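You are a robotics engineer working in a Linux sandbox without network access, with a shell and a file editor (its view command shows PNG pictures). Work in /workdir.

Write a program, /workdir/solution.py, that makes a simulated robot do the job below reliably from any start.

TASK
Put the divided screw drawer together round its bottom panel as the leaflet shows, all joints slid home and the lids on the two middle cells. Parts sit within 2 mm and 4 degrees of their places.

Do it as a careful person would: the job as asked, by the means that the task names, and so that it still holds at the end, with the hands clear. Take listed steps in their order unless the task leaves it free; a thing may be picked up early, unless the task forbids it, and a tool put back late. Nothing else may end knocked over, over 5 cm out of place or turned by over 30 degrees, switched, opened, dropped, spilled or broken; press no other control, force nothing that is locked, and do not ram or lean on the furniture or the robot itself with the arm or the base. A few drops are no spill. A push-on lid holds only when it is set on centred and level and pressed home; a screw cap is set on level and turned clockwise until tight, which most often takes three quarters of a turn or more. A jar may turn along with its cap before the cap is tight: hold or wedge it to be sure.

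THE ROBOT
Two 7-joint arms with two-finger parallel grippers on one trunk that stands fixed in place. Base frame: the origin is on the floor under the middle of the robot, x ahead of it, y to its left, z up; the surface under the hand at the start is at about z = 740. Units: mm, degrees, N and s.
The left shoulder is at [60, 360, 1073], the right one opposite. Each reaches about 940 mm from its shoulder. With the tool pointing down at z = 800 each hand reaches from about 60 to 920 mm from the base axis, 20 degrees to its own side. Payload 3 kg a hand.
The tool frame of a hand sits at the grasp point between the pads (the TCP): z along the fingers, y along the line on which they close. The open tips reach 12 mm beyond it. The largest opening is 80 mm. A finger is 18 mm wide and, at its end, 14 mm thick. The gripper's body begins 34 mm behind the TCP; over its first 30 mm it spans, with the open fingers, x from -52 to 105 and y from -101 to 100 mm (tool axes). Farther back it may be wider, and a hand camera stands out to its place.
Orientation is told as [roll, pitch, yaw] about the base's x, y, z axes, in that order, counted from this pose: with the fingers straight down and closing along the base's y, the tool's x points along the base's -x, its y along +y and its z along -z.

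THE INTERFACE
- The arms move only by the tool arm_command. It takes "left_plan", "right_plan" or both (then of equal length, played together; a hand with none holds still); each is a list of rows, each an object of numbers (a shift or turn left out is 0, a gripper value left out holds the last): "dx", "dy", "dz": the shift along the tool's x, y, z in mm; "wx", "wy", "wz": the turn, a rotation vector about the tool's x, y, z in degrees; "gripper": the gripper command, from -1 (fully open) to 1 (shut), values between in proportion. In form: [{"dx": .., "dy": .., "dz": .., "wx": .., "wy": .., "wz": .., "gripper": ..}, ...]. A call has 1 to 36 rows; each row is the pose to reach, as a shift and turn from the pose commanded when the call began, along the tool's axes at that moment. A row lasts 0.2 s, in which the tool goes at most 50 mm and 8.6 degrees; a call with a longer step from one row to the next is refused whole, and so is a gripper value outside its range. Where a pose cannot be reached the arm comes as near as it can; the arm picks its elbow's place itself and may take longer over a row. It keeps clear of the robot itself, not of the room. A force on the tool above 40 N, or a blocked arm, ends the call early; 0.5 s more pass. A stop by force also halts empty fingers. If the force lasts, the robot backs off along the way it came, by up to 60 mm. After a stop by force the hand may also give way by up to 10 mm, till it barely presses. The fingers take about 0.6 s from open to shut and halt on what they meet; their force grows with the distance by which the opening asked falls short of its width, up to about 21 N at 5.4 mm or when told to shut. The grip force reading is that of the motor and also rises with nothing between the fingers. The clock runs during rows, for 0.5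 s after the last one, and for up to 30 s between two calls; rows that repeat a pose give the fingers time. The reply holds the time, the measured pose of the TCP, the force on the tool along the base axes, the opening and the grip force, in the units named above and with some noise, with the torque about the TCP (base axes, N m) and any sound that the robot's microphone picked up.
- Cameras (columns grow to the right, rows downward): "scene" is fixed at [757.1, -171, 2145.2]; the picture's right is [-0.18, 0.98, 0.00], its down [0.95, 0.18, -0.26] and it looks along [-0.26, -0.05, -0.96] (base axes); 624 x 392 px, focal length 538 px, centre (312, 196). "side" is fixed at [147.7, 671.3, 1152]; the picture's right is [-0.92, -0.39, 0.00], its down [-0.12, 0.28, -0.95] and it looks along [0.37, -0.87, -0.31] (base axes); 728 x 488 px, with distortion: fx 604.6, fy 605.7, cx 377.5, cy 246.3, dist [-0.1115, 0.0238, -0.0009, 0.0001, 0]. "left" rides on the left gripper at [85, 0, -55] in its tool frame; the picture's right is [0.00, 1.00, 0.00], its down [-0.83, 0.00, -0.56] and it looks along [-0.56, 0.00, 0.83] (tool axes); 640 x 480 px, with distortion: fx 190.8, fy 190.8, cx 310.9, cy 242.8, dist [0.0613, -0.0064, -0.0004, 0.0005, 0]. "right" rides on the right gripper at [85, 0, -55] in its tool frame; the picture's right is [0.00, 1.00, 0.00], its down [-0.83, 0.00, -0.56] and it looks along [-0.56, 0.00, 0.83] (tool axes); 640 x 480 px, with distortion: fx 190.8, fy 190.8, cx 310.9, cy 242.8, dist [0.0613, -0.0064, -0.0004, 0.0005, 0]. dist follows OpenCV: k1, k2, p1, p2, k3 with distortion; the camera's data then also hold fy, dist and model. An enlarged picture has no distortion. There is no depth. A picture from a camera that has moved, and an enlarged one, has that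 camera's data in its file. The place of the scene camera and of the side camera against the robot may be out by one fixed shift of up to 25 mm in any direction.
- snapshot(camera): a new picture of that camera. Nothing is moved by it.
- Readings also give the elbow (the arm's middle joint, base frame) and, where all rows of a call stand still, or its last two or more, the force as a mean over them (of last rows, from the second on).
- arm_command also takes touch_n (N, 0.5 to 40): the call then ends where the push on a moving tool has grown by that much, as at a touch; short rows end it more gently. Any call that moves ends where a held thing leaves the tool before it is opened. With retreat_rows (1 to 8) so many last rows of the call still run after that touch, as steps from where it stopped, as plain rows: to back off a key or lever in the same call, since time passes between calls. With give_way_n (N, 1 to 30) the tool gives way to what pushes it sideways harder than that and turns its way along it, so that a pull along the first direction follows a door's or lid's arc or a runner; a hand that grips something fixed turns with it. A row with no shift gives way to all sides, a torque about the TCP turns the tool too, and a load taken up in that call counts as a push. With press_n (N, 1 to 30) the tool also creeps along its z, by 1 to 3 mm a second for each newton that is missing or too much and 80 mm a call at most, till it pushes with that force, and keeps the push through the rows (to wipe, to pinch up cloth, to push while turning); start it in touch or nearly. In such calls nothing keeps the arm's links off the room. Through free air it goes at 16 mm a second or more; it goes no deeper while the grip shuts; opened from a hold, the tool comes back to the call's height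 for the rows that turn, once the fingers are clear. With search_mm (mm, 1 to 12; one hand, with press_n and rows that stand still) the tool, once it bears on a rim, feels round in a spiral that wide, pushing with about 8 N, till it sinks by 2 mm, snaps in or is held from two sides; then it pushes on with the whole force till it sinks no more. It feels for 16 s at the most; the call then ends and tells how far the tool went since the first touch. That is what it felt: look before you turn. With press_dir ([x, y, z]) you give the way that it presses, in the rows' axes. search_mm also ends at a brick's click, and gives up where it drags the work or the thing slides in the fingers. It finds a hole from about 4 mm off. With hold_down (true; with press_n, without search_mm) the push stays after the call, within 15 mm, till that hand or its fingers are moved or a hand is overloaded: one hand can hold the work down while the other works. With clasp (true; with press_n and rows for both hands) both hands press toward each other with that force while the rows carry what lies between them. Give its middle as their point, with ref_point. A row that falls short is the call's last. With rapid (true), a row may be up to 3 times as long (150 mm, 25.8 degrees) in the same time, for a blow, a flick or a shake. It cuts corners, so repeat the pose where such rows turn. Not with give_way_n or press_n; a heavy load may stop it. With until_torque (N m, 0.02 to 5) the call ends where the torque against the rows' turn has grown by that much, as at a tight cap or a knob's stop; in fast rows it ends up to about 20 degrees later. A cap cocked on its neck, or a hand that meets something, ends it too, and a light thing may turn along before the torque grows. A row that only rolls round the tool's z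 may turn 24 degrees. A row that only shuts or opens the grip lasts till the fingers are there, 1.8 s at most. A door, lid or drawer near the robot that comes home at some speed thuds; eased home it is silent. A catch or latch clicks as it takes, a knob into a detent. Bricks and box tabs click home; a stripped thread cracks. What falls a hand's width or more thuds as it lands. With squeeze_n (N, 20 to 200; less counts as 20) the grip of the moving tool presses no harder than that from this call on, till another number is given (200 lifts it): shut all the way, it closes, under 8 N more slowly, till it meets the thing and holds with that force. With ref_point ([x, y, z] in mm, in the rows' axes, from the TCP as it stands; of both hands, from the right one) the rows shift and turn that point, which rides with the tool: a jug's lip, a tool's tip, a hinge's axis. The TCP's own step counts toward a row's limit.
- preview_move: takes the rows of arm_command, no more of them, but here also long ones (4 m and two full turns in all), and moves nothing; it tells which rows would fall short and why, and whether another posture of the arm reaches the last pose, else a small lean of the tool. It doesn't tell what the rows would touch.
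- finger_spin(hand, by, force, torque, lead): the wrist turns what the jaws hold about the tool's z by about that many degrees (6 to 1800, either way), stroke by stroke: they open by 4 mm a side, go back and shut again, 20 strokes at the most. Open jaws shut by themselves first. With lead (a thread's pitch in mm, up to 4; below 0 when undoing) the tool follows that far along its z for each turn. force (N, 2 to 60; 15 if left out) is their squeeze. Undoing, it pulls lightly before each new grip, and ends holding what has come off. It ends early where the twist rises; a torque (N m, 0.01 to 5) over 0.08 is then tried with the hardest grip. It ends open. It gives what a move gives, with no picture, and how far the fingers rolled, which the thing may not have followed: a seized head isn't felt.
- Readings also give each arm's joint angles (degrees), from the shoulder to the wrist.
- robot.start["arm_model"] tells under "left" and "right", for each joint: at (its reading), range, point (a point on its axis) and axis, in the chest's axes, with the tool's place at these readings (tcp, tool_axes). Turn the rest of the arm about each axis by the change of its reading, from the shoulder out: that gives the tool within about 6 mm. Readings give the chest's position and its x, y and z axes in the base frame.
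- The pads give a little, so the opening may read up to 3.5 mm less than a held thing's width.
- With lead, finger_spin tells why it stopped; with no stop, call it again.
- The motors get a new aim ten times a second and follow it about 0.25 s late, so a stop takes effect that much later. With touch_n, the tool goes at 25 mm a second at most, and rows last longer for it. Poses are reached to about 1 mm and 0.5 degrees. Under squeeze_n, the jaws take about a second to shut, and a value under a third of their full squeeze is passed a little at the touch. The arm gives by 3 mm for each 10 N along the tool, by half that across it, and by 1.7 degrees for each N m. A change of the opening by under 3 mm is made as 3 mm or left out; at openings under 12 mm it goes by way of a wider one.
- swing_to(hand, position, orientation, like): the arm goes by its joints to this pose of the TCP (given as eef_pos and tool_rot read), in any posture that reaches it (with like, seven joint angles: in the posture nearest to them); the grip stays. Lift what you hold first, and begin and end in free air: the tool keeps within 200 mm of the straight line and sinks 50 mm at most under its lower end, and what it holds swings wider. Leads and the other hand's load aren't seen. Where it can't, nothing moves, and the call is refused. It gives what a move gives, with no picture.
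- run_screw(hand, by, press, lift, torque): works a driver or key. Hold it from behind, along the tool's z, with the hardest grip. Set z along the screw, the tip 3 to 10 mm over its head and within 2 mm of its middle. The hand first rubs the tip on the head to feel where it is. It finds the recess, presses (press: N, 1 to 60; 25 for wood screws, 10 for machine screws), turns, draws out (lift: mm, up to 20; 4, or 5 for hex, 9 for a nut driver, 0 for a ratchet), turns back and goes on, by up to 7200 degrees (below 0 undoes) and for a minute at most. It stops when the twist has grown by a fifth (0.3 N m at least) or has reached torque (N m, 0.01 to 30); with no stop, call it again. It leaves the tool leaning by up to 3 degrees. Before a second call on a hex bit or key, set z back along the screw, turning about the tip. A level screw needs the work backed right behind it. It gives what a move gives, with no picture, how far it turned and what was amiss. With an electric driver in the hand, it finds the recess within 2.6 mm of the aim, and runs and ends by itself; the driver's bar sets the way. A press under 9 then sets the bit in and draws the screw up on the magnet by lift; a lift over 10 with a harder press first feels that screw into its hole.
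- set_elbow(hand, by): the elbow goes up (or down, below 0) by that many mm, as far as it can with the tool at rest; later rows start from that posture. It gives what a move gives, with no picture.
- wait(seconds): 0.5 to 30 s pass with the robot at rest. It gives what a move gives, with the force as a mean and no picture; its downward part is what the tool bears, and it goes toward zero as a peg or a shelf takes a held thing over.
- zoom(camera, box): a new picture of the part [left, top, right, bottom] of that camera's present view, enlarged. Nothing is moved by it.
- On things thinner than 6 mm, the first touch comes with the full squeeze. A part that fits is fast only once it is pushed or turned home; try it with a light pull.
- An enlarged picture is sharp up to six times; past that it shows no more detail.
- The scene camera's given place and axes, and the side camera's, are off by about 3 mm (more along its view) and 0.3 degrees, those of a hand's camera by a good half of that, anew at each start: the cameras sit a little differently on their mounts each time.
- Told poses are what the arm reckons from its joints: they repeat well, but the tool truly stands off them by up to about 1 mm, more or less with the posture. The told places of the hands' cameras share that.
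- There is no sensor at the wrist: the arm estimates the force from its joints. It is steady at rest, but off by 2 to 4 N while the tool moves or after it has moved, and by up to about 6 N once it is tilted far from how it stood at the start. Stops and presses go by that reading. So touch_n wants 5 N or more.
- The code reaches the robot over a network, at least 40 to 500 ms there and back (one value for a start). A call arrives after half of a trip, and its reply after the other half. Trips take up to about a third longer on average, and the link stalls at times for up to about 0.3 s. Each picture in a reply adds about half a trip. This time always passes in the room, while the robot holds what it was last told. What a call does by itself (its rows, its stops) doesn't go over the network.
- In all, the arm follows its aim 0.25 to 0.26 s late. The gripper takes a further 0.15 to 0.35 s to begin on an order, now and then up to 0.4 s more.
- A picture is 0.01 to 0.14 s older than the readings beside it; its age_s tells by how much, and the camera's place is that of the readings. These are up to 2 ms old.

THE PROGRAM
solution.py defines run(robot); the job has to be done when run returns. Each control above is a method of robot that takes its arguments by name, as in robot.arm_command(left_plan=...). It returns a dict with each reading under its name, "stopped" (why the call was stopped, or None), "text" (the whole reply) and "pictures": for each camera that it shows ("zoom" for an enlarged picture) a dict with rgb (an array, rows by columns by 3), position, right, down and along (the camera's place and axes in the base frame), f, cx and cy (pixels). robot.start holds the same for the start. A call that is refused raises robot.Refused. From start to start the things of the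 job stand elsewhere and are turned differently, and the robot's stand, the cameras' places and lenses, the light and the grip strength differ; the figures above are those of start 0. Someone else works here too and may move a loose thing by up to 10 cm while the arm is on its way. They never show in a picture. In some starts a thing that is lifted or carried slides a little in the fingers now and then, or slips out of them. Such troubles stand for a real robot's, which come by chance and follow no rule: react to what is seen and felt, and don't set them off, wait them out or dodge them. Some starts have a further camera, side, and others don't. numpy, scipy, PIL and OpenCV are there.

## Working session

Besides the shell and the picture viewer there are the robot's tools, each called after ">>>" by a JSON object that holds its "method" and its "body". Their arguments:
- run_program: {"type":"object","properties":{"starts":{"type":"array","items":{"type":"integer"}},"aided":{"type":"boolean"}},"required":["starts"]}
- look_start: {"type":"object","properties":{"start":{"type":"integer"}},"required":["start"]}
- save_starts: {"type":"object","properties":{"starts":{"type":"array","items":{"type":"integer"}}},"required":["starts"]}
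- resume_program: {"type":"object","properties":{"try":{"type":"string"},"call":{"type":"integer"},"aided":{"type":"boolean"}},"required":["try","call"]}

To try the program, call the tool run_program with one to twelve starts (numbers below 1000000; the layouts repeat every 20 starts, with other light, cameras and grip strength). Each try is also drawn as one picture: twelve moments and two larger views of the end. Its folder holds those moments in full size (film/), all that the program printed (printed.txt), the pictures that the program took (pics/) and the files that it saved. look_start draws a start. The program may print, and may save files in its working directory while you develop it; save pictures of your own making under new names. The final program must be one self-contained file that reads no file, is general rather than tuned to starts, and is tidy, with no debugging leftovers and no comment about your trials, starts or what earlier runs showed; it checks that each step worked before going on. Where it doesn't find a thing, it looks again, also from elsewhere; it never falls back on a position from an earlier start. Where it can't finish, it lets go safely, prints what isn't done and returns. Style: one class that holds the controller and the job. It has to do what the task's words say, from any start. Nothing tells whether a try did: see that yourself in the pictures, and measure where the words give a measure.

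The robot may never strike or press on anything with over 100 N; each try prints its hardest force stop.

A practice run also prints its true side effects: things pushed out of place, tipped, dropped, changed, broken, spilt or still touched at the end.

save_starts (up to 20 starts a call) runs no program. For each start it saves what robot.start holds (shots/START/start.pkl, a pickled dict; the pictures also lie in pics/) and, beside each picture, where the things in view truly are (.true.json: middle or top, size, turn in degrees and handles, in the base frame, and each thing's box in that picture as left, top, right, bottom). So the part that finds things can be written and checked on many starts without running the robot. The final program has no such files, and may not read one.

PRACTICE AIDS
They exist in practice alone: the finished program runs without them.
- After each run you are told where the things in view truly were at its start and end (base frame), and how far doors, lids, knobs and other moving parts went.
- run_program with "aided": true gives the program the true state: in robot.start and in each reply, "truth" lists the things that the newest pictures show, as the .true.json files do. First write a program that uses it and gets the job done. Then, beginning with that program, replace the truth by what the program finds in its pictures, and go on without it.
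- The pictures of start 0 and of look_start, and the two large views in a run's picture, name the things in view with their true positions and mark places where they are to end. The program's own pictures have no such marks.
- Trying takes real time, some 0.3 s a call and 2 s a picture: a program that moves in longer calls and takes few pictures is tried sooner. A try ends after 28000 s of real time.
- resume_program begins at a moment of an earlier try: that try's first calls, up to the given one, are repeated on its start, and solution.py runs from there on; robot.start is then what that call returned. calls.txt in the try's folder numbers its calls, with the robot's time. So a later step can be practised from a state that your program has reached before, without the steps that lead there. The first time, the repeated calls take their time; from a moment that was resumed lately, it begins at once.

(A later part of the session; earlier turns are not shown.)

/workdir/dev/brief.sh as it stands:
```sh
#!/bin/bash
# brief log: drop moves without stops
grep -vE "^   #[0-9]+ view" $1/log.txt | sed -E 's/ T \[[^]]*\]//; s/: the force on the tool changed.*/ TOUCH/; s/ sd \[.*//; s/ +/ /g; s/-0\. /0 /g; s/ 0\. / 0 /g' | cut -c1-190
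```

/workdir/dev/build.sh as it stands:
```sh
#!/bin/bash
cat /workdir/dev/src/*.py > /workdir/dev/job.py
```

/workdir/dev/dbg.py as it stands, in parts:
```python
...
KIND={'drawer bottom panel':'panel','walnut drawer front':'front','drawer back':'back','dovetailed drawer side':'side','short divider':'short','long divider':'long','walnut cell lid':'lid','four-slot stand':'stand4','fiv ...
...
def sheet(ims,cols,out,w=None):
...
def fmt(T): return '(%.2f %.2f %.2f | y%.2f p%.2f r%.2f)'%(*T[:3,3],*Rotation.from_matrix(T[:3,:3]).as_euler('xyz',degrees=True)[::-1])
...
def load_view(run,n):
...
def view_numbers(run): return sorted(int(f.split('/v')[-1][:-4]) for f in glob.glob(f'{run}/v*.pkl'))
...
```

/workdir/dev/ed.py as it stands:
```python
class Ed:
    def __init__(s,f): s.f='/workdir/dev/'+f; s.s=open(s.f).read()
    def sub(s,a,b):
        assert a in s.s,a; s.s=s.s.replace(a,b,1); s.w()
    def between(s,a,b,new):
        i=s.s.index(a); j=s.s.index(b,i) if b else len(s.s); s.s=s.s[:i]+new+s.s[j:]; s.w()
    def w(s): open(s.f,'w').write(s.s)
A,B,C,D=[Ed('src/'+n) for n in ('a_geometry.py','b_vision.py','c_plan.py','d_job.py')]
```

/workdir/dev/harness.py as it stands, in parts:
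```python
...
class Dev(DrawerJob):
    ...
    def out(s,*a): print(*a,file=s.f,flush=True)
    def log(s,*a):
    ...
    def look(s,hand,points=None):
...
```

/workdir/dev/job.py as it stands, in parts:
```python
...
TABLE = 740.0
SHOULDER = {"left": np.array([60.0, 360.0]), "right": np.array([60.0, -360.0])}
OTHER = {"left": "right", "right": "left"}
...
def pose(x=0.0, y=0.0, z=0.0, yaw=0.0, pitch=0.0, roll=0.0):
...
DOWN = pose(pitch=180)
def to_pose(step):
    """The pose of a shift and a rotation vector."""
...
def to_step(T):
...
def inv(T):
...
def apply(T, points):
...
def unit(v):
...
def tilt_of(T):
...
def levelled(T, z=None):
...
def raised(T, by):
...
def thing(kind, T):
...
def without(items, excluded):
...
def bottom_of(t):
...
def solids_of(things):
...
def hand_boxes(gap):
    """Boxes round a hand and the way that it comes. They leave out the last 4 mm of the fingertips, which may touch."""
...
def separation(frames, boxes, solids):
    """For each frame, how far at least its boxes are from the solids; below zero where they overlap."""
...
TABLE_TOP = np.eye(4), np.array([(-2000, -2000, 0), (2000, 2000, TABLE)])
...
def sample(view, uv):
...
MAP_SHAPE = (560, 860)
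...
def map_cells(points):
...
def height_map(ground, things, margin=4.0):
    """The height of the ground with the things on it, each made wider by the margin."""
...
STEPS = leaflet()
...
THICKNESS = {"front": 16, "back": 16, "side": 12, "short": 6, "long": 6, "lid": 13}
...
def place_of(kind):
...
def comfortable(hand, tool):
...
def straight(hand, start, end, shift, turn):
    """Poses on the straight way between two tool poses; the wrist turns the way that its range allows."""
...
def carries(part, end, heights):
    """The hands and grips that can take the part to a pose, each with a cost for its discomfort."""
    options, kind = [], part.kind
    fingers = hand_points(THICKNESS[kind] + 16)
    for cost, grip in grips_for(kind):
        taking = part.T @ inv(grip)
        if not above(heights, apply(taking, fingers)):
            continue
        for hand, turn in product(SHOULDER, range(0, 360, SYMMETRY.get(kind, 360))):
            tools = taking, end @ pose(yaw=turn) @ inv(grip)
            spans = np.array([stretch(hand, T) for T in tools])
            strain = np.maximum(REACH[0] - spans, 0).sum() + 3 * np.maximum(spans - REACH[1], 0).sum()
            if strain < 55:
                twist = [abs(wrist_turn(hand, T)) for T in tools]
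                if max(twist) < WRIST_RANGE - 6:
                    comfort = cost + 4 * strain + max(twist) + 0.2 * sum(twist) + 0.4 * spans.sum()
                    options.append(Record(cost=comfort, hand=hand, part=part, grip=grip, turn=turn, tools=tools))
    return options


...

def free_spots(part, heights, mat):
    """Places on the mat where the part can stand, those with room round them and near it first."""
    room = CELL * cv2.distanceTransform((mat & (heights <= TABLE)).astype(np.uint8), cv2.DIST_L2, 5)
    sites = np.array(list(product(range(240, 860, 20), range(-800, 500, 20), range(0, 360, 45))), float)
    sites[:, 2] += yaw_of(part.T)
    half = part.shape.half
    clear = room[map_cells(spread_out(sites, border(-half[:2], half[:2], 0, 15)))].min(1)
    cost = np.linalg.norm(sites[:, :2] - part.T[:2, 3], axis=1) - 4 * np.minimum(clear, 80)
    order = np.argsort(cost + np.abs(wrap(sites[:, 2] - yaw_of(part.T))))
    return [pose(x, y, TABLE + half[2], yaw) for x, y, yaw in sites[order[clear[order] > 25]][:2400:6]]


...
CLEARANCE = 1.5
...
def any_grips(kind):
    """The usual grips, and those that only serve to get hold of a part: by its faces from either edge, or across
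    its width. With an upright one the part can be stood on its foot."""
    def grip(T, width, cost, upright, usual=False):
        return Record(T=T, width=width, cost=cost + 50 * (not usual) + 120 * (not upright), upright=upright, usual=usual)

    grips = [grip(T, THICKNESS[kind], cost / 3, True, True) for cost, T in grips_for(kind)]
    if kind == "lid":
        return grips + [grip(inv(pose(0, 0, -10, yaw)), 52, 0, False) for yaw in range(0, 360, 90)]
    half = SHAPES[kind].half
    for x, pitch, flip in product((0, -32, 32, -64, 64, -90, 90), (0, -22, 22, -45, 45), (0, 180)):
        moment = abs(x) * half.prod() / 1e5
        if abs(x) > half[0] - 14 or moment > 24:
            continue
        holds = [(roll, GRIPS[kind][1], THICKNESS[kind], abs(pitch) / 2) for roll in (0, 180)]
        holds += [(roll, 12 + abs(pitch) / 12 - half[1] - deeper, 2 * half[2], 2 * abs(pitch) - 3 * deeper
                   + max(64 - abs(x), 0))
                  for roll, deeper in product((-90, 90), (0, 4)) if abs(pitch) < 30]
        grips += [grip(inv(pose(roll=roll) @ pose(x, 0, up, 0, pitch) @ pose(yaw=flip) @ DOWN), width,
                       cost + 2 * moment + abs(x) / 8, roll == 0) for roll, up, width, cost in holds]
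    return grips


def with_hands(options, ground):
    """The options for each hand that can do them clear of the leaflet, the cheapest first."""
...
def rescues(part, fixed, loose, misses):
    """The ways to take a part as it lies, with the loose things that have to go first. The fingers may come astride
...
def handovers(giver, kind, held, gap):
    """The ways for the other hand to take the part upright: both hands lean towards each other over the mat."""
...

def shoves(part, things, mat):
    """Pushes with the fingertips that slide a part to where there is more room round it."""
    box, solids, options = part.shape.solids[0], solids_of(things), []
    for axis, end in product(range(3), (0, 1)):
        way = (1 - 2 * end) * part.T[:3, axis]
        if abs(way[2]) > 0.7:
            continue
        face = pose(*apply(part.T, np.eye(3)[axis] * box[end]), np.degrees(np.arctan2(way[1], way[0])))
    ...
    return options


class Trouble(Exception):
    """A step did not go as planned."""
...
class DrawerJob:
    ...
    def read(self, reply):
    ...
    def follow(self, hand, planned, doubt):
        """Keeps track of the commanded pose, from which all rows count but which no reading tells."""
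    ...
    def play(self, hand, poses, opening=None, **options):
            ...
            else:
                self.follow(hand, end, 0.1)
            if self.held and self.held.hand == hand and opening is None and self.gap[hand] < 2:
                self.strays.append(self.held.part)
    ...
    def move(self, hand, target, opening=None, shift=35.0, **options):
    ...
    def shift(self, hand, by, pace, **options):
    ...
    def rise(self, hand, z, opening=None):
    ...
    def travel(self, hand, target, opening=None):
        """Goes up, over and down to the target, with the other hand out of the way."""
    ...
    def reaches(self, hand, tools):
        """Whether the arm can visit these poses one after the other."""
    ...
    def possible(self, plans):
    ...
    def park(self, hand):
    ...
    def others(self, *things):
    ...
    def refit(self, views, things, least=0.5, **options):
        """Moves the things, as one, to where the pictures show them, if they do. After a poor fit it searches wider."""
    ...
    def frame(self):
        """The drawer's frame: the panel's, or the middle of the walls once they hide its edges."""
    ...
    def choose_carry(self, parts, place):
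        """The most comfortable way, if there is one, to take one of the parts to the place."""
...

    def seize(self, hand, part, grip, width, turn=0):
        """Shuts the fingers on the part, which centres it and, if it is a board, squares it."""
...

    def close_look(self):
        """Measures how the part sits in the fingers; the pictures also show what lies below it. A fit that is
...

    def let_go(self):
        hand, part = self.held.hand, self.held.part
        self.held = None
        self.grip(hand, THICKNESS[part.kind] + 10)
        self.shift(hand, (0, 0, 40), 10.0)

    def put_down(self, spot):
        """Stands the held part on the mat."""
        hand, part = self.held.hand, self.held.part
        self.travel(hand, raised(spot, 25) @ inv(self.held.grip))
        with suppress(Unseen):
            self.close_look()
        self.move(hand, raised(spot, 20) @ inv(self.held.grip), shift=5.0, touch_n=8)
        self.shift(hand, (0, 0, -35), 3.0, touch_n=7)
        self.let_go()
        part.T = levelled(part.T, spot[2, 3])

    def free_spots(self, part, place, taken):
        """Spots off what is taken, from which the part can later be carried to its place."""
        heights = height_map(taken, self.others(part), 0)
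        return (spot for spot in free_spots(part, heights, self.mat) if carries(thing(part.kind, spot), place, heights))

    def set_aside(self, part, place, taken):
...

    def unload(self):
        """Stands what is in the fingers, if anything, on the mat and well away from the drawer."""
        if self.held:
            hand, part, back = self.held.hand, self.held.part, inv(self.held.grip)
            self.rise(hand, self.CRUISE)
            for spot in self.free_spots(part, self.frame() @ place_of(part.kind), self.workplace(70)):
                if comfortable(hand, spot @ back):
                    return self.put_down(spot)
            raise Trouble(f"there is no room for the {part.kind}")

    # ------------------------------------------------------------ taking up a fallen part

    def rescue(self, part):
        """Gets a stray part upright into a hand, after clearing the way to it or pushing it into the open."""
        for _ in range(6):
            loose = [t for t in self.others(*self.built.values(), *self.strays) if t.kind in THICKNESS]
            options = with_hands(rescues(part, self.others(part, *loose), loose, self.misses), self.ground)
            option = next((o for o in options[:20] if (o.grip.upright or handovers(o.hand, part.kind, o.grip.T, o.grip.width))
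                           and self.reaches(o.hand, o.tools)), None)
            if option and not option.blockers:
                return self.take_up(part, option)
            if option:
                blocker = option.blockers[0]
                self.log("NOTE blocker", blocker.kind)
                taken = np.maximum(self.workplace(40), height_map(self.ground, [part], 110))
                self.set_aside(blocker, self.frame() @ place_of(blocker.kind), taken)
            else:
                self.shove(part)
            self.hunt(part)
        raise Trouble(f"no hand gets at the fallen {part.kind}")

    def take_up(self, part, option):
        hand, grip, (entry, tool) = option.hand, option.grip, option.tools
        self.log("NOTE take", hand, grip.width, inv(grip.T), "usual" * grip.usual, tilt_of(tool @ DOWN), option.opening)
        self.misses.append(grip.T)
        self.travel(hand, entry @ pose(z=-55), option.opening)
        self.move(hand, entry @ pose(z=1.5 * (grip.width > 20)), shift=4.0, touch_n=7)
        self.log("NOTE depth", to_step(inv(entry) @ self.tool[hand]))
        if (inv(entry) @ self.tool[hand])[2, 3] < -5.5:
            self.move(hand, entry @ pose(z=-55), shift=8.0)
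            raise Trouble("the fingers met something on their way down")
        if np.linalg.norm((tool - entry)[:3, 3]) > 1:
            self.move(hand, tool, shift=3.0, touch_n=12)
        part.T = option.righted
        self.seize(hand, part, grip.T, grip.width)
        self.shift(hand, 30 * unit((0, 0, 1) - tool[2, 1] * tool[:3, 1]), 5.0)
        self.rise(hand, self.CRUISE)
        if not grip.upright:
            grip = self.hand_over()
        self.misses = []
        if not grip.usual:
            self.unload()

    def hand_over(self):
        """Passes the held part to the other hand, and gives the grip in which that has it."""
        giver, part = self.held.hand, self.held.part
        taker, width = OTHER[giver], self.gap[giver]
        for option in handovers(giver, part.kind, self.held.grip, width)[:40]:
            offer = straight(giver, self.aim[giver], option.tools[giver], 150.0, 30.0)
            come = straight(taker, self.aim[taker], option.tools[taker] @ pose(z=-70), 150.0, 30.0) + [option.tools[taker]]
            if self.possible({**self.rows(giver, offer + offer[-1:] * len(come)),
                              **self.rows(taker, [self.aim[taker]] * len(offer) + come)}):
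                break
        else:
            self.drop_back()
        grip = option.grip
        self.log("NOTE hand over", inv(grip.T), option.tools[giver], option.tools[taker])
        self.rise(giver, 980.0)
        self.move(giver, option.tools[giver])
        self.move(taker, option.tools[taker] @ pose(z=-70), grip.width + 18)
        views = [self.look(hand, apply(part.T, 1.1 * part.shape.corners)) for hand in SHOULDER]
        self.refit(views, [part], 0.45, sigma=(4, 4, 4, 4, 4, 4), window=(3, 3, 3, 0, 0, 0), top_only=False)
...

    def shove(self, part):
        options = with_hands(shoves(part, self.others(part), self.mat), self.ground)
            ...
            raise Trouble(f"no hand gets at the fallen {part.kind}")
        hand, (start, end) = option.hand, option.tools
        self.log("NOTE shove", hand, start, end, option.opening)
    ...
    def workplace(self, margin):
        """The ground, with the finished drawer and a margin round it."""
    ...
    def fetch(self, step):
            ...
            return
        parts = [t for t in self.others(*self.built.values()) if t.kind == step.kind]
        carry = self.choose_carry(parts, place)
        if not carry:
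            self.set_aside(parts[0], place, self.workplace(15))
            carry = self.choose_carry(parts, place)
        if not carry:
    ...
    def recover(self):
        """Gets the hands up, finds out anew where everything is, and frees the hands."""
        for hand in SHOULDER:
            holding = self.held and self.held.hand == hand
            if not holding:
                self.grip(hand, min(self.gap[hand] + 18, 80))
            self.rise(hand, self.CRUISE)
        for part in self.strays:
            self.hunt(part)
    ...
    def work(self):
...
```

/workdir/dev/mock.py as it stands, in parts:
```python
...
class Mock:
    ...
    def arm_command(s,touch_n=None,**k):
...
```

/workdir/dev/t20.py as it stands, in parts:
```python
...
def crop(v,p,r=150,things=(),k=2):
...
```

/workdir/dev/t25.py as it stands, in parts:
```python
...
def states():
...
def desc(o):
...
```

```bash
cd /workdir/dev && python3 - <<'E'
from ed import *
D.sub('''if self.held and self.held.hand == hand and opening is None and self.gap[hand] < 2:''','''if self.held and (self.gap[self.held.hand] < 2 or "left the tool" in stop):''')
D.between("    def seize(self","    def close_look(",'''    def seize(self, hand, part, grip, width, turn=0, upright=True):
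        """Shuts the fingers on the part, which centres it and, if it is a board, squares it."""
        self.grip(hand, 0)
        if abs(self.gap[hand] - width + 0.5) > 3:
            self.grip(hand, max(self.gap[hand], width) + 14)
            raise Trouble("the fingers did not close on the part")
        off = to_step(inv(self.tool[hand]) @ part.T @ inv(grip))
        off[[1] if part.kind == "lid" else [1, 3, 5]] = 0
        self.held = Record(hand=hand, part=part, grip=to_pose(off) @ grip, turn=turn, upright=upright, merit=1.0, meant=grip)
        self.racks = [without(group, [part]) for group in self.racks]
        self.strays = without(self.strays, [part])

    def back_off(self, hand):
        self.move(hand, self.aim[hand] @ pose(z=-60), shift=8.0)

''')
D.between("    def let_go(self):","    def free_spots(",'''    def let_go(self):
        hand, self.held = self.held.hand, None
        self.grip(hand, self.gap[hand] + 11)
        self.shift(hand, (0, 0, 40), 10.0)

    def put_down(self, spot):
        """Sets the held part on the mat."""
        held = self.held
        hand, part = held.hand, held.part
        self.travel(hand, raised(spot, 25) @ inv(held.grip))
        if held.upright:
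            with suppress(Unseen):
                self.close_look()
        self.move(hand, raised(spot, 20) @ inv(held.grip), shift=5.0, touch_n=8)
        self.shift(hand, (0, 0, -35), 3.0, touch_n=7)
        self.let_go()
        if held.upright:
            part.T = levelled(part.T, spot[2, 3])
        else:
            self.strays.append(part)

''')
D.between("    def unload(self):","    # ------------------------------------------------------------ taking up",'''    def unload(self):
        """Sets what is in the fingers, if anything, on the mat and well away from the drawer."""
        if self.held:
            hand, part, grip = self.held.hand, self.held.part, self.held.grip
            self.rise(hand, self.CRUISE)
            for spot in self.free_spots(part, self.frame() @ place_of(part.kind), self.workplace(70)):
                if not self.held.upright:
                    lying = thing(part.kind, spot @ pose(roll=round(tilt_of(DOWN @ grip), -1) * np.sign((DOWN @ grip)[2, 1])))
                    spot = raised(lying.T, TABLE - bottom_of(lying))
                if comfortable(hand, spot @ inv(grip)) and tilt_of(spot @ inv(grip) @ DOWN) < 55:
                    return self.put_down(spot)
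            raise Trouble(f"there is no room for the {part.kind}")

''')
D.between("    def take_up(self","    def shove(self",'''    def take_up(self, part, option):
        hand, grip, (entry, tool) = option.hand, option.grip, option.tools
        self.log("NOTE take", hand, grip.width, inv(grip.T), "usual" * grip.usual, tilt_of(tool @ DOWN), option.opening)
        self.misses.append(grip.T)
        self.travel(hand, entry @ pose(z=-55), option.opening)
        try:
            self.move(hand, entry @ pose(z=1.5 * (grip.width > 20)), shift=4.0, touch_n=7)
            self.log("NOTE depth", to_step(inv(entry) @ self.tool[hand])[:3])
            if (inv(entry) @ self.tool[hand])[2, 3] < -5.5:
                raise Trouble("the fingers met something on their way down")
            if np.linalg.norm((tool - entry)[:3, 3]) > 1:
                self.move(hand, tool, shift=3.0, touch_n=12)
            part.T = option.righted
            self.seize(hand, part, grip.T, grip.width, upright=grip.upright)
        except Trouble:
            self.back_off(hand)
            raise
        self.shift(hand, 30 * unit((0, 0, 1) - tool[2, 1] * tool[:3, 1]), 5.0)
        self.rise(hand, self.CRUISE)
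        if not grip.upright:
            grip = self.hand_over()
        self.misses = []
        if not grip.usual:
            self.unload()

    def can_meet(self, giver, tools):
        taker = OTHER[giver]
        offer = straight(giver, self.aim[giver], tools[giver], 150.0, 30.0)
        come = straight(taker, self.aim[taker], tools[taker] @ pose(z=-70), 150.0, 30.0) + [tools[taker]]
        return self.possible({**self.rows(giver, offer + offer[-1:] * len(come)),
                              **self.rows(taker, [self.aim[taker]] * len(offer) + come)})

    def hand_over(self):
        """Passes the held part to the other hand, and gives the grip in which that one has it."""
        giver, part = self.held.hand, self.held.part
        taker = OTHER[giver]
        self.rise(giver, 980.0)
        options = handovers(giver, part.kind, self.held.grip, self.gap[giver])
        option = next((option for option in options[:120:3] if self.can_meet(giver, option.tools)), None)
        if not option:
            raise Trouble("the hands cannot meet")
        grip = option.grip
        self.log("NOTE hand over", inv(grip.T), option.tools[giver], option.tools[taker])
        self.move(giver, option.tools[giver])
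        try:
            self.move(taker, option.tools[taker] @ pose(z=-70), grip.width + 18)
            views = [self.look(hand, apply(part.T, 1.1 * part.shape.corners)) for hand in SHOULDER]
            self.refit(views, [part], 0.45, sigma=(4, 4, 4, 4, 4, 4), window=(3, 3, 3, 0, 0, 0), top_only=False)
            self.held.grip = inv(self.tool[giver]) @ part.T
            if self.move(taker, part.T @ inv(grip.T), shift=5.0, touch_n=10):
                raise Trouble("the other hand does not get at the part")
            self.seize(taker, part, grip.T, grip.width)
            self.grip(giver, self.gap[giver] + 20)
        finally:
            empty = OTHER[self.held.hand] if self.held else taker
            self.back_off(empty)
            self.park(empty)
        return grip

''')
D.between("        for hand in SHOULDER:\n            holding =","        for part in self.strays:",'''        for hand in SHOULDER:
            self.rise(hand, self.CRUISE)
''')
E
./build.sh
cat > dropper.py <<'E'
from harness import *
import random
class Dropper(Dev):
    """opens the fingers at chosen moments of the job"""
    def __init__(s,robot,count=4,only=None,modes=('lift','lift','carry')):
        Dev.__init__(s,robot); s.rng=random.Random(int(abs(robot.start['left_eef_pos'][0])*977+abs(robot.start['right_eef_pos'][1])*131)+SEED)
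        s.plan={n:s.rng.choice(modes) for n in s.rng.sample(only or [st.name for st in STEPS],count)}; s.armed=None; s.out('NOTE plan',s.plan)
    def insert(s,step):
        s.armed=s.plan.pop(step.name,None); s.z0=s.aim[s.held.hand][2,3]-24
        return Dev.insert(s,step)
    def play(s,hand,poses,opening=None,**o):
        if s.armed and s.held and hand==s.held.hand:
            k=None
            if s.armed=='lift':
                z=s.z0+s.rng.uniform(70,95); k=next((i for i,T in enumerate(poses) if T[2,3]>z),None)
            if k is None and np.linalg.norm((poses[-1]-s.aim[hand])[:2,3])>30: k=s.rng.randrange(len(poses)) if s.armed!='above' else len(poses)-1
            if k is not None:
                s.armed=None; part=s.held.part; k=min(k,30); poses=(list(poses)+[poses[-1]]*3)[:k+3]
                rows=s.rows(hand,poses); rows[hand+'_plan'][max(k-1,0)]['gripper']=float(1-(THICKNESS[part.kind]+5)/40)
                s.read(s.robot.arm_command(**rows)); s.follow(hand,poses[-1],0.1); s.held=None
                Dev.grip(s,hand,0); s.strays.append(part); s.out('NOTE DROP',part.kind,fmt(part.T))
                raise Trouble('the part slipped out of the fingers')
        return Dev.play(s,hand,poses,opening,**o)
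    def hunt(s,part):
        try: Dev.hunt(s,part)
        finally:
            tr=[t for t in s.truth or [] if KIND.get(t['name'])==part.kind]
            if tr:
                t=min(tr,key=lambda t:np.linalg.norm(t['centre']-part.T[:3,3])); s.out('NOTE truth err',(part.T[:3,3]-t['centre']).round(),'tilt',t.get('tilt'))
SEED=0
E
cat > ../solution.py <<'E'
import sys; sys.path.insert(0,'/workdir/dev')
from dropper import *
def run(robot): Dropper(robot).work()
E
cat > notes.sh <<'E'
#!/bin/bash
grep -E "^(=====|TROUBLE|NOTE)" $1/log.txt | sed -E 's/NOTE //; s/ +/ /g; s/([0-9])\.[0-9]+/\1/g; s/-0\b/0/g; s/\. / /g' | awk '/^=====/{printf "\n%s:",$0;next}{printf " %s;",$0}' | sed -E 's/===== //; s/the part slipped out of the fingers/slip/g' | grep -v ":$"; echo
E
chmod +x notes.sh; python3 -c "import dropper"
```

```text
(no output)
```

>>> {"method": "run_program", "body": {"starts": [47,49], "aided": true}}

```text
start 47: the program ran to its end; ended at 943 s after 331 calls; force stops 0; side effects: none; picture: runs/028_start47/film.png
truly, at the start (base frame, mm): drawer bottom panel middle [527.0, -54.0, 743.0], turned 97.0 degrees; walnut drawer front middle [579.0, -390.0, 784.0], turned -110.0 degrees; drawer back middle [634.0, -410.0, 784.0], turned 70.0 degrees; dovetailed drawer side middle [585.0, 228.0, 784.0], turned 110.0 degrees; long divider middle [470.0, -351.0, 771.0], turned -110.0 degrees; walnut cell lid middle [356.0, -90.0, 752.0], turned -120.0 degrees; dovetailed drawer side middle [640.0, 248.0, 784.0], turned 110.0 degrees; long divider middle [525.0, -371.0, 771.0], turned -110.0 degrees; walnut cell lid middle [340.0, -206.0, 752.0], turned 11.0 degrees; short divider middle [422.0, 169.0, 771.0], turned -70.0 degrees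; short divider middle [477.0, 188.0, 771.0], turned -70.0 degrees; short divider middle [531.0, 208.0, 771.0], turned -70.0 degrees; five-slot stand middle [531.0, 208.0, 752.0], turned -70.0 degrees; screw drawer leaflet middle [865.0, -176.0, 873.0], turned -91.0 degrees; four-slot stand middle [552.0, -380.0, 752.0], turned -110.0 degrees; hold-down arm middle [464.0, 748.0, 768.0], turned -90.0 degrees
truly, at the end (base frame, mm): drawer bottom panel middle [527.0, -54.0, 743.0], turned 97.0 degrees; walnut drawer front middle [444.0, -65.0, 776.0], turned -83.0 degrees; drawer back middle [634.0, -410.0, 784.0], turned 70.0 degrees; dovetailed drawer side middle [598.0, 233.0, 786.0], turned 110.0 degrees; long divider middle [470.0, -351.0, 771.0], turned -110.0 degrees; walnut cell lid middle [356.0, -90.0, 752.0], turned -120.0 degrees; dovetailed drawer side middle [640.0, 248.0, 784.0], turned 110.0 degrees; long divider middle [525.0, -371.0, 771.0], turned -110.0 degrees; walnut cell lid middle [340.0, -206.0, 752.0], turned 11.0 degrees; short divider middle [422.0, 169.0, 771.0], turned -70.0 degrees; short divider middle [477.0, 188.0, 771.0], turned -70.0 degrees; short divider middle [531.0, 208.0, 771.0], turned -70.0 degrees; hold-down arm middle [392.0, 748.0, 768.0], turned -90.0 degrees; hold-down arm middle [464.0, 748.0, 768.0], turned -90.0 degrees; clamp board middle [500.0, 755.0, 747.0], turned -90.0 degrees; stop block middle [536.0, 785.0, 760.0], turned -90.0 degrees
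left side: the part slipped out of the fingers
left side: no hand can move the side
left side: no hand can move the side
left side: no hand can move the side
left side: no hand can move the side
left side: no hand can move the side
left side: no hand can move the side
left side: no hand can move the side
left side: no hand can move the side
left side: no hand can move the side
left side: no hand can move the side
left side: no hand can move the side
left side: no hand can move the side
left side: no hand can move the side
Not done: left side, right side, back, short divider 1, short divider 2, short divider 3, long divider 1, long divider 2, lid 1, lid 2

start 49: the program ran to its end; ended at 884 s after 329 calls; force stops 0; side effects: none; picture: runs/028_start49/film.png
truly, at the start (base frame, mm): drawer bottom panel middle [527.0, -126.0, 743.0], turned 19.0 degrees; walnut drawer front middle [458.0, -405.0, 784.0], turned -80.0 degrees; drawer back middle [515.0, -395.0, 784.0], turned 100.0 degrees; dovetailed drawer side middle [635.0, 146.0, 784.0], turned 106.0 degrees; long divider middle [344.0, -426.0, 771.0], turned -80.0 degrees; walnut cell lid middle [343.0, -117.0, 752.0], turned -133.0 degrees; dovetailed drawer side middle [690.0, 162.0, 784.0], turned 106.0 degrees; long divider middle [401.0, -416.0, 771.0], turned -80.0 degrees; walnut cell lid middle [343.0, -209.0, 752.0], turned 108.0 degrees; short divider middle [467.0, 99.0, 771.0], turned -74.0 degrees; short divider middle [523.0, 115.0, 771.0], turned -74.0 degrees; short divider middle [579.0, 131.0, 771.0], turned -74.0 degrees; five-slot stand middle [579.0, 131.0, 752.0], turned -74.0 degrees; screw drawer leaflet middle [828.0, -287.0, 873.0], turned -86.0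 degrees; four-slot stand middle [430.0, -410.0, 752.0], turned -80.0 degrees
truly, at the end (base frame, mm): drawer bottom panel middle [527.0, -126.0, 743.0], turned 19.0 degrees; walnut drawer front middle [500.0, -46.0, 776.0], turned -162.0 degrees; drawer back middle [515.0, -395.0, 784.0], turned 100.0 degrees; dovetailed drawer side middle [647.0, 151.0, 786.0], turned 106.0 degrees; long divider middle [344.0, -426.0, 771.0], turned -80.0 degrees; walnut cell lid middle [343.0, -117.0, 752.0], turned -133.0 degrees; dovetailed drawer side middle [690.0, 162.0, 784.0], turned 106.0 degrees; long divider middle [401.0, -416.0, 771.0], turned -80.0 degrees; walnut cell lid middle [343.0, -209.0, 752.0], turned 108.0 degrees; short divider middle [467.0, 99.0, 771.0], turned -74.0 degrees; short divider middle [523.0, 115.0, 771.0], turned -74.0 degrees; short divider middle [579.0, 131.0, 771.0], turned -74.0 degrees; hold-down arm middle [392.0, 649.0, 768.0], turned -90.0 degrees; hold-down arm middle [464.0, 649.0, 768.0], turned -90.0 degrees; clamp board middle [500.0, 655.0, 747.0], turned -90.0 degrees; stop block middle [536.0, 685.0, 760.0], turned -90.0 degrees
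left side: the part slipped out of the fingers
left side: no hand can move the side
left side: no hand can move the side
left side: no hand can move the side
left side: no hand can move the side
left side: no hand can move the side
left side: no hand can move the side
left side: no hand can move the side
left side: no hand can move the side
left side: no hand can move the side
left side: no hand can move the side
left side: no hand can move the side
left side: no hand can move the side
left side: no hand can move the side
Not done: left side, right side, back, short divider 1, short divider 2, short divider 3, long divider 1, long divider 2, lid 1, lid 2
```

```bash
cd /workdir/dev && python3 - <<'E'
from ed import *
C.between("def shoves(","",'''def shoves(part, fixed, loose, mat):
    """Pushes with the fingertips that slide a part to where it is easier to take."""
    box, solids, options = part.shape.solids[0], solids_of(fixed + loose), []
    for axis, end in product(range(3), (0, 1)):
        way = (1 - 2 * end) * part.T[:3, axis]
        if abs(way[2]) > 0.7:
            continue
        face = pose(*apply(part.T, np.eye(3)[axis] * box[end]), np.degrees(np.arctan2(way[1], way[0])))
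        slides = np.array([face @ pose(x) @ inv(face) for x in range(0, 180, 20)])
        rooms = separation(slides @ part.T, box[None], solids)

        @cache
        def outlook(k):
            moved = thing(part.kind, slides[k] @ pose(*-12 * way) @ part.T)
            if not mat[map_cells(apply(moved.T, part.shape.corners))].all():
                return 9999
            return min([option.cost for option in rescues(moved, fixed, loose, [])], default=900 - 3 * min(rooms[k], 100))

        for lean, spin, depth in product((0, 15, 32), range(0, 360, 90), (2, 8)):
            opening = 0 if spin % 180 else 14 if axis == 0 else 50
            start = face @ pose(-8, 0, lean / 12 - depth, 0, -lean) @ pose(-14 if spin % 180 else -9, 0, 12, spin) @ DOWN
            free = separation(slides @ start, hand_boxes(opening), solids + [TABLE_TOP]) > CLEARANCE
            free &= (rooms > min(rooms[0], 0) - 2) & (separation(start[None], hand_boxes(opening), [(part.T, box)]) > 0)
            options += [Record(grip=None, tools=(start, slides[k] @ start), opening=opening,
                               cost=200 + 12 * k + lean - depth + 30 * (not opening) + outlook(k))
                        for k in (2, 3, 4, 6, 8) if free[:k + 1].all()]
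    return [option for option in options if option.cost < 9999]
''')
D.between("    def rescue(self","    def take_up(",'''    def rescue(self, part):
        """Gets a stray part upright into a hand, after clearing the way to it or pushing it into the open."""
        for _ in range(6):
            loose = [t for t in self.others(*self.built.values(), *self.strays)
                     if t.kind in THICKNESS and carries(t, t.T, height_map(self.ground, self.others(t)))]
            fixed = self.others(part, *loose)
            options = with_hands(rescues(part, fixed, loose, self.misses), self.ground)
            if not options or options[0].cost > 250:
                options = sorted(options + with_hands(shoves(part, fixed, loose, self.mat), self.ground), key=lambda o: o.cost)
            option = next((o for o in options[:20] if self.reaches(o.hand, o.tools)), None)
            if not option:
                break
            self.log("NOTE cost", float(option.cost))
            if not option.grip:
                self.shove(part, option)
            elif option.blockers:
                blocker = option.blockers[0]
                self.log("NOTE blocker", blocker.kind)
                taken = np.maximum(self.workplace(40), height_map(self.ground, [part], 110))
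                self.set_aside(blocker, self.frame() @ place_of(blocker.kind), taken)
            else:
                return self.take_up(part, option)
            self.hunt(part)
        raise Trouble(f"no hand gets at the fallen {part.kind}")

''')
D.between("    def shove(self","        hand, (start, end) = option.hand",'''    def shove(self, part, option):
''')
C.sub('''        grips += [grip(inv(pose(roll=roll) @ pose(x, 0, up, 0, pitch) @ pose(yaw=flip) @ DOWN), width,
                       cost + 2 * moment + abs(x) / 8, roll == 0) for roll, up, width, cost in holds]
    return grips
''','''        grips += [grip(inv(pose(roll=roll) @ pose(x, 0, up, 0, pitch) @ pose(yaw=flip) @ DOWN), width,
                       cost + 2 * moment + abs(x) / 8, roll == 0) for roll, up, width, cost in holds if x or not roll]
    return grips
''')
C.sub('''                    comfort = cost + 4 * strain + max(twist) + 0.2 * sum(twist) + 0.4 * spans.sum()
''','''                    comfort = cost + 4 * strain + max(twist) + 0.2 * sum(twist) + 0.4 * spans.sum()
''')
D.sub('''        parts = [t for t in self.others(*self.built.values()) if t.kind == step.kind]
        carry = self.choose_carry(parts, place)
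        if not carry:
            self.set_aside(parts[0], place, self.workplace(15))
''','''        parts = [t for t in self.others(*self.built.values())[::-1] if t.kind == step.kind]
        carry = self.choose_carry(parts[:1], place) or self.choose_carry(parts, place)
        if not carry:
            self.set_aside(parts[0], place, self.workplace(15))
''')
E
./build.sh
cat > t26.py <<'E'
from t25 import *
ground=np.full(MAP_SHAPE,TABLE,np.float32)
def show(tag,part,th,built=()):
    t0=time.time()
    loose=[t for t in without(th,built) if t.kind in THICKNESS and carries(t,t.T,height_map(ground,without(th,[t])+[part]))]; fixed=without(th,loose)
    os_=with_hands(rescues(part,fixed,loose,[]),ground); sh=[]
    if not os_ or os_[0].cost>250: sh=with_hands(shoves(part,fixed,loose,ground>0),ground)
    else: return
    print(tag,part.kind,'tilt%d z%d'%(tilt_of(part.T),part.T[2,3]),desc(os_[0]) if os_ else 'none','| sh',*( ['c%d'%sh[0].cost,'op',sh[0].opening,'lean %d'%tilt_of(sh[0].tools[0]@DOWN),(inv(part.T)[:3,:3]@(sh[0].tools[1]-sh[0].tools[0])[:3,3]).round()] if sh else ['none']),'%.1fs'%(time.time()-t0))
if __name__=='__main__':
  for s,i,kind,T,th in states(): show((s,i),thing(kind,T),[thing(*t) for t in th])
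  for r in ('028_start47','028_start49'):
    v=load_view('../runs/'+r,view_numbers('../runs/'+r)[-1]); p=max([t for t in v.things],key=lambda t:tilt_of(t.T))
    show(r,p,without(v.things,[p]),[t for t in v.things if t.kind=='front'])
E
export OMP_NUM_THREADS=1; python3 t26.py; python3 -c "
from job import *
for k in THICKNESS:
    print(k,len(any_grips(k)),sum(not handovers('right',k,g.T,g.width) for g in any_grips(k)[::7] if not g.upright),sum(not g.upright for g in any_grips(k)[::7]))"
```

```text
(41, 3) long tilt90 z766 r w46 x-64 HO lean0 c317 B:long op62 | sh c371 op 0 lean 0 [-60.  -0.   0.] 4.1s
(44, 0) long tilt89 z767 r w46 x90 HO lean0 c521 B:long B:front op62 | sh c393 op 0 lean 0 [-80.   0.   0.] 3.3s
(46, 0) back tilt52 z784 none | sh c376 op 0 lean 0 [160.  -0.   0.] 3.4s
(46, 4) long tilt89 z767 none | sh c404 op 0 lean 0 [-80.  -0.   0.] 4.2s
(48, 1) short tilt89 z767 l w46 x-64 HO lean0 c507 B:short B:side op62 | sh c378 op 0 lean 0 [-60.  -0.  -0.] 2.3s
028_start47 side tilt32 z786 none | sh c244 op 14 lean 0 [-120.   -0.   -0.] 3.0s
028_start49 side tilt32 z786 none | sh c255 op 14 lean 0 [80.  0.  0.] 2.6s
front 190 1 19
back 190 1 19
side 190 1 19
short 190 1 19
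long 278 0 29
lid 28 0 0
```

>>> {"method": "run_program", "body": {"starts": [47,49], "aided": true}}

```text
start 47: the program ran to its end; ended at 935 s after 359 calls; force stops 0; side effects: none; picture: runs/029_start47/film.png
truly, at the start (base frame, mm): drawer bottom panel middle [527.0, -54.0, 743.0], turned 97.0 degrees; walnut drawer front middle [579.0, -390.0, 784.0], turned -110.0 degrees; drawer back middle [634.0, -410.0, 784.0], turned 70.0 degrees; dovetailed drawer side middle [585.0, 228.0, 784.0], turned 110.0 degrees; long divider middle [470.0, -351.0, 771.0], turned -110.0 degrees; walnut cell lid middle [356.0, -90.0, 752.0], turned -120.0 degrees; dovetailed drawer side middle [640.0, 248.0, 784.0], turned 110.0 degrees; long divider middle [525.0, -371.0, 771.0], turned -110.0 degrees; walnut cell lid middle [340.0, -206.0, 752.0], turned 11.0 degrees; short divider middle [422.0, 169.0, 771.0], turned -70.0 degrees; short divider middle [477.0, 188.0, 771.0], turned -70.0 degrees; short divider middle [531.0, 208.0, 771.0], turned -70.0 degrees; five-slot stand middle [531.0, 208.0, 752.0], turned -70.0 degrees; screw drawer leaflet middle [865.0, -176.0, 873.0], turned -91.0 degrees; four-slot stand middle [552.0, -380.0, 752.0], turned -110.0 degrees; hold-down arm middle [464.0, 748.0, 768.0], turned -90.0 degrees
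truly, at the end (base frame, mm): drawer bottom panel middle [527.0, -54.0, 743.0], turned 97.0 degrees; walnut drawer front middle [444.0, -63.0, 776.0], turned -83.0 degrees; drawer back middle [634.0, -410.0, 784.0], turned 70.0 degrees; dovetailed drawer side middle [515.0, 54.0, 776.0], turned -173.0 degrees; long divider middle [470.0, -351.0, 771.0], turned -110.0 degrees; walnut cell lid middle [356.0, -90.0, 752.0], turned -120.0 degrees; dovetailed drawer side middle [797.0, 290.0, 770.0], turned 107.0 degrees; long divider middle [525.0, -371.0, 771.0], turned -110.0 degrees; walnut cell lid middle [340.0, -206.0, 752.0], turned 11.0 degrees; short divider middle [604.0, 229.0, 771.0], turned -73.0 degrees; short divider middle [659.0, 249.0, 771.0], turned -73.0 degrees; short divider middle [714.0, 265.0, 771.0], turned -73.0 degrees; hold-down arm middle [392.0, 748.0, 768.0], turned -90.0 degrees; hold-down arm middle [464.0, 748.0, 768.0], turned -90.0 degrees; clamp board middle [500.0, 755.0, 747.0], turned -90.0 degrees; stop block middle [536.0, 785.0, 760.0], turned -90.0 degrees
left side: the part slipped out of the fingers
left side: the fingers did not close on the part
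left side: the fingers did not close on the part
left side: the fingers did not close on the part
left side: the fingers met something on their way down
right side: the arm does not reach that far
right side: the part is not where it was
right side: the part is not where it was
right side: the part is not where it was
right side: the part is not where it was
right side: the part is not where it was
right side: the part is not where it was
right side: the part is not where it was
right side: the part is not where it was
Not done: right side, back, short divider 1, short divider 2, short divider 3, long divider 1, long divider 2, lid 1, lid 2

start 49: the program ran to its end; ended at 1223 s after 451 calls; force stops 0; side effects: none; picture: runs/029_start49/film.png
truly, at the start (base frame, mm): drawer bottom panel middle [527.0, -126.0, 743.0], turned 19.0 degrees; walnut drawer front middle [458.0, -405.0, 784.0], turned -80.0 degrees; drawer back middle [515.0, -395.0, 784.0], turned 100.0 degrees; dovetailed drawer side middle [635.0, 146.0, 784.0], turned 106.0 degrees; long divider middle [344.0, -426.0, 771.0], turned -80.0 degrees; walnut cell lid middle [343.0, -117.0, 752.0], turned -133.0 degrees; dovetailed drawer side middle [690.0, 162.0, 784.0], turned 106.0 degrees; long divider middle [401.0, -416.0, 771.0], turned -80.0 degrees; walnut cell lid middle [343.0, -209.0, 752.0], turned 108.0 degrees; short divider middle [467.0, 99.0, 771.0], turned -74.0 degrees; short divider middle [523.0, 115.0, 771.0], turned -74.0 degrees; short divider middle [579.0, 131.0, 771.0], turned -74.0 degrees; five-slot stand middle [579.0, 131.0, 752.0], turned -74.0 degrees; screw drawer leaflet middle [828.0, -287.0, 873.0], turned -86.0 degrees; four-slot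 stand middle [430.0, -410.0, 752.0], turned -80.0 degrees
truly, at the end (base frame, mm): drawer bottom panel middle [526.0, -126.0, 743.0], turned 18.0 degrees; walnut drawer front middle [500.0, -46.0, 776.0], turned -162.0 degrees; drawer back middle [516.0, -395.0, 784.0], turned 100.0 degrees; dovetailed drawer side middle [630.0, -93.0, 776.0], turned 108.0 degrees; long divider middle [345.0, -426.0, 771.0], turned -80.0 degrees; walnut cell lid middle [343.0, -117.0, 752.0], turned -133.0 degrees; dovetailed drawer side middle [904.0, 216.0, 770.0], turned 107.0 degrees; long divider middle [402.0, -416.0, 771.0], turned -80.0 degrees; walnut cell lid middle [343.0, -209.0, 752.0], turned 108.0 degrees; short divider middle [708.0, 165.0, 771.0], turned -73.0 degrees; short divider middle [764.0, 180.0, 771.0], turned -73.0 degrees; short divider middle [820.0, 196.0, 771.0], turned -73.0 degrees; hold-down arm middle [392.0, 649.0, 768.0], turned -90.0 degrees; hold-down arm middle [464.0, 649.0, 768.0], turned -90.0 degrees; clamp board middle [500.0, 655.0, 747.0], turned -90.0 degrees; stop block middle [536.0, 685.0, 760.0], turned -90.0 degrees
left side: the part slipped out of the fingers
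left side: the fingers did not close on the part
left side: the fingers met something on their way down
left side: the arm does not reach that far
left side: the fingers met something on their way down
left side: the fingers did not close on the part
left side: the fingers did not close on the part
left side: the fingers met something on their way down
left side: the fingers did not close on the part
left side: the part is not where it was
left side: not found: side
right side: no hand can move the side
right side: no hand can move the side
right side: no hand can move the side
Not done: right side, back, short divider 1, short divider 2, short divider 3, long divider 1, long divider 2, lid 1, lid 2
```

```bash
cd /workdir/runs; for s in 47 49; do ../dev/notes.sh 029_start$s | cut -c1-900; done
```

```text
 plan {'short divider 1': 'lift', 'left side': 'lift', 'back': 'lift', 'lid 2': 'lift'};
left side: DROP side (641 249 888 | y110 p0 r0); TROUBLE slip; hunt side (619 240 785 | y110 p0 r-52); truth err [1 1 0.] tilt 52;
left side: cost 106; take left 12 (10 0 26 | y0 p0 r180) usual 7 52; depth [ 0 0 0 ]; TROUBLE the fingers did not close on the part; hunt side (665 257 784 | y110 p0 r-52); truth err [ 1 1 0.] tilt 52;
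left side: cost 133; take left 12 (35 0 26 | y0 p0 r180) usual 7 52; depth [ 0 0 0 ]; TROUBLE the fingers did not close on the part; hunt side (709 268 784 | y108 p0 r-52); truth err [ 1 1 0.] tilt 52;
left side: cost 182; take left 12 (-32 0 26 | y0 p0 r180) 7 52; depth [ 0 0 0]; TROUBLE the fingers did not close on the part; hunt side (715 271 783 | y110 p0 r-3); truth err [ 1 1 0.] tilt 4;
left side: cost 38; take left 12 (10 0 26 | y0 p0 r180) usual 3 28; depth [ 0 1 -11]; TROUBLE the fingers met something on their way down; hunt side (750 283 785 | y110 p0 r-52); truth err [0 1 0.] tilt 52;
left side: cost 190; take left 12 (64 0 26 | y0 p0 r180) 7 52; depth [0 0 0]; TROUBLE the arm does not reach that far;
right side: TROUBLE the part is not where it was;
right side: TROUBLE the part is not where it was;
right side: TROUBLE the part is not where it was;
right side: TROUBLE the part is not where it was;
right side: TROUBLE the part is not where it was;
right side: TROUBLE the part is not where it was;
right side: TROUBLE the part is not where it was;
right side: TROUBLE the part is not where it was;

 plan {'lid 2': 'carry', 'short divider 2': 'lift', 'short divider 3': 'lift', 'left side': 'lift'};
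left side: DROP side (691 162 888 | y106 p0 r0); TROUBLE slip; hunt side (669 155 784 | y105 p0 r-52); truth err [ 1 0 -1.] tilt 52;
left side: cost 115; take left 12 (10 0 26 | y0 p0 r180) usual 7 52; depth [ 0 0 0]; TROUBLE the fingers did not close on the part; hunt side (677 157 783 | y105 p0 r-3); truth err [ 0 0 -1.] tilt 4;
left side: cost -14; take left 12 (35 0 26 | y0 p0 r180) usual 3 28; depth [ 0 1 -10]; TROUBLE the fingers met something on their way down; hunt side (712 167 784 | y105 p0 r-51); truth err [ 1 0 -1.] tilt 52;
left side: cost 177; take left 12 (-32 0 26 | y0 p0 r180) 6 52; depth [0 0 0]; TROUBLE the arm does not reach that far; hunt side (720 169 782 | y110 p0 r-3); truth err [ 1 1 -1.] tilt 4;
left side: cost 43; take left 12 (10 0 26 | y0 p0 r180) usual 3 28; depth [ 0 0 -11]; TROUBLE the fingers met something on their way down; hunt side (754 182 784 | y110 p0 r-52); truth err [ 1 0 -1.] tilt 52;
left side: cost 194; take left 12 (64 0 26 | y0 p0 r180) 7 52; depth [0 0 0]; TROUBLE the fingers did not close on the part; hunt side (793 182 783 | y101 p0 r-52); truth err [ 1 0 -1.] tilt 52;
left side: cost 202; take left 12 (-64 0 26 | y0 p0 r180) 7 52; depth [0 0 0]; TROUBLE the fingers did not close on the part; hunt side None; hunt side (777 183 783 | y109 p0 r-4); truth err [ 1 1 -1.] tilt 4;
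left side: cost 65; take left 12 (35 0 26 | y0 p0 r180) usual 4 28; depth [ 0 1 -11]; TROUBLE the fingers met something on their way down; hunt side (812 194 784 | y109 p0 r-51); truth err [ 1 0 -1.] tilt 52;
left side: cost 258; take left 12 (10 0 26 | y0 p0 r180) usual 6 52; depth [0 0 0 ]; TROUBLE the fingers did not close on the part; hunt side (853 207 781 | y109 p0 r-54); truth err [ 1 -1 -3.] tilt 52;
left side: cost 290; take left 12 (64 0 26 | y0 p0 r180) 9 52; depth [0 0 0]; TROUBLE the part is not where it was; TROUBLE not found: side; hunt side (687 360 745 | y18 p0 r-89); truth err [ 1 0 0.] tilt 90;
left side: cost 174; take left 72 (-64 -6 0 | y-180 p0 r90) 0 80; depth [0 0 0]; hand over (35 0 26 | y0 p0 r180) (506 29 980 | y25 p15 r135) (433 -29 1019 | y-155 p-15 r135);
right side: TROUBLE no hand can move the side;
right side: TROUBLE no hand can move the side;
right side: TROUBLE no hand can move the side;
```

```bash
cd /workdir/runs; ../dev/brief.sh 029_start49 | grep -A12 "NOTE take" | grep -vE "^(miss|fit)" | head -34 | cut -c1-170; cd ../dev; python3 - <<'E'
from t20 import *
run='../runs/029_start49'
L=open(run+'/log.txt').read().split('\n'); last=[]; H=[]
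for l in L:
    m=re.match(r'   #(\d+) view',l)
    if m: last=(last+[int(m[1])])[-4:]
    if l.startswith('NOTE hunt') and '(' in l: H.append((last,[float(x) for x in l.split('(')[1].split()[:3]]))
sheet([crop(load_view(run,n),H[k][1],110,k=3) for k in (0,1) for n in H[k][0][:3]],3,'/workdir/pics/a.png',620)
E
```

```text
NOTE take left 12 (10.00 -0.00 26.00 | y-0.00 p0.00 r180.00) usual 7.12 52.75
 #97 arm_c l t216 [640.4, 158.7, 915.4] [7.2, 0.3, -74.2] F [-0.7, -1.1, -2.0] g 52.4 
 #98 arm_c l t218 [639.7, 157.4, 854.8] [7.2, 0.3, -74.2] F [-1.0, -1.4, -1.0] g 52.4 
 #99 arm_c l t222 [645.9, 159.7, 800.1] [7.2, 0.3, -74.2] F [0.1, -0.2, -1.5] g 52.4 {'touch_n': 7} 
NOTE depth [ 0.37 -0.64 0.22]
 #100 arm_c l t225 [687.6, 170.6, 820.0] [7.0, 0.2, -74.3] F [-3.6, -2.4, -0.1] g 52.9 {'touch_n': 12} 
 #101 arm_c l t231 [687.0, 170.5, 822.8] [7.3, -0.1, -74.1] F [-6.5, -1.4, 4.5] g 28.1 
 #102 arm_c l t233 [687.2, 170.5, 824.4] [7.8, -0.2, -74.1] F [0.2, -0.7, -2.3] g 42.0 
--
NOTE take left 12 (35.00 -0.00 26.00 | y-0.00 p0.00 r180.00) usual 3.37 28.00
 #124 arm_c l t321 [663.3, 190.7, 915.5] [3.3, 0.1, -74.0] F [-1.1, -0.5, -1.7] g 27.8 
 #125 arm_c l t323 [663.2, 189.4, 863.4] [3.2, 0.1, -74.2] F [0.3, -1.1, -0.9] g 27.8 
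 #126 arm_c l t326 [667.2, 191.3, 819.7] [3.7, 0.0, -74.2] F [1.2, -0.2, -1.4] g 28.3 {'touch_n': 7} stopped in row 14 (left hand) TOUCH
NOTE depth [ 0.47 1.83 -10.32]
 #127 arm_c l t328 [662.4, 189.3, 879.2] [3.6, 0.0, -74.2] F [-0.8, -1.2, -1.5] g 27.8 
TROUBLE the fingers met something on their way down
 #128 arm_c l t329 [662.4, 189.3, 915.2] [3.6, 0.0, -74.2] F [0.3, -1.5, -2.3] g 27.8 
--
NOTE take left 12 (-32.00 -0.00 26.00 | y-0.00 p0.00 r180.00) 6.98 52.75
 #148 arm_c l t393 [695.2, 127.8, 914.6] [6.7, 0.3, -74.1] F [-0.9, -2.0, -1.8] g 52.9 
 #149 arm_c l t395 [695.4, 128.0, 855.5] [6.9, 0.1, -74.1] F [0.0, -1.3, -2.2] g 52.9 
 #150 arm_c l t398 [701.8, 130.5, 800.5] [6.9, 0.1, -74.1] F [-0.6, -1.8, -2.1] g 52.9 {'touch_n': 7} 
NOTE depth [-0.15 0.12 -0.36]
 #151 arm_c l t402 [742.9, 142.3, 819.5] [6.7, 0.2, -74.1] F [-3.9, -2.3, -1.5] g 53.4 {'touch_n': 12} 
 #152 arm_c l t408 [742.0, 140.4, 824.3] [6.9, 0.1, -73.4] F [-9.6, -3.0, 7.4] g 27.1 
 #153 arm_c l t410 [743.1, 139.4, 833.6] [7.3, -0.4, -72.9] F [3.4, -2.9, 8.8] g 40.6 
--
NOTE take left 12 (10.00 -0.00 26.00 | y-0.00 p0.00 r180.00) usual 3.66 28.00
 #175 arm_c l t481 [712.7, 177.0, 914.9] [3.6, 0.2, -70.0] F [-0.6, -0.6, -0.5] g 28.1 
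 #176 arm_c l t483 [712.2, 176.9, 863.4] [3.6, 0.3, -70.0] F [-0.6, -0.2, -0.8] g 28.1 
 #177 arm_c l t486 [715.9, 178.6, 820.1] [3.7, 0.2, -69.9] F [2.3, 0.3, -1.1] g 28.6 {'touch_n': 7} stopped in row 14 (left hand) TOUCH
NOTE depth [ 0.25 0.95 -11.33]
 #178 arm_c l t488 [711.3, 177.2, 879.6] [3.6, 0.3, -69.9] F [0.2, -1.2, -2.1] g 28.1 
TROUBLE the fingers met something on their way down
```

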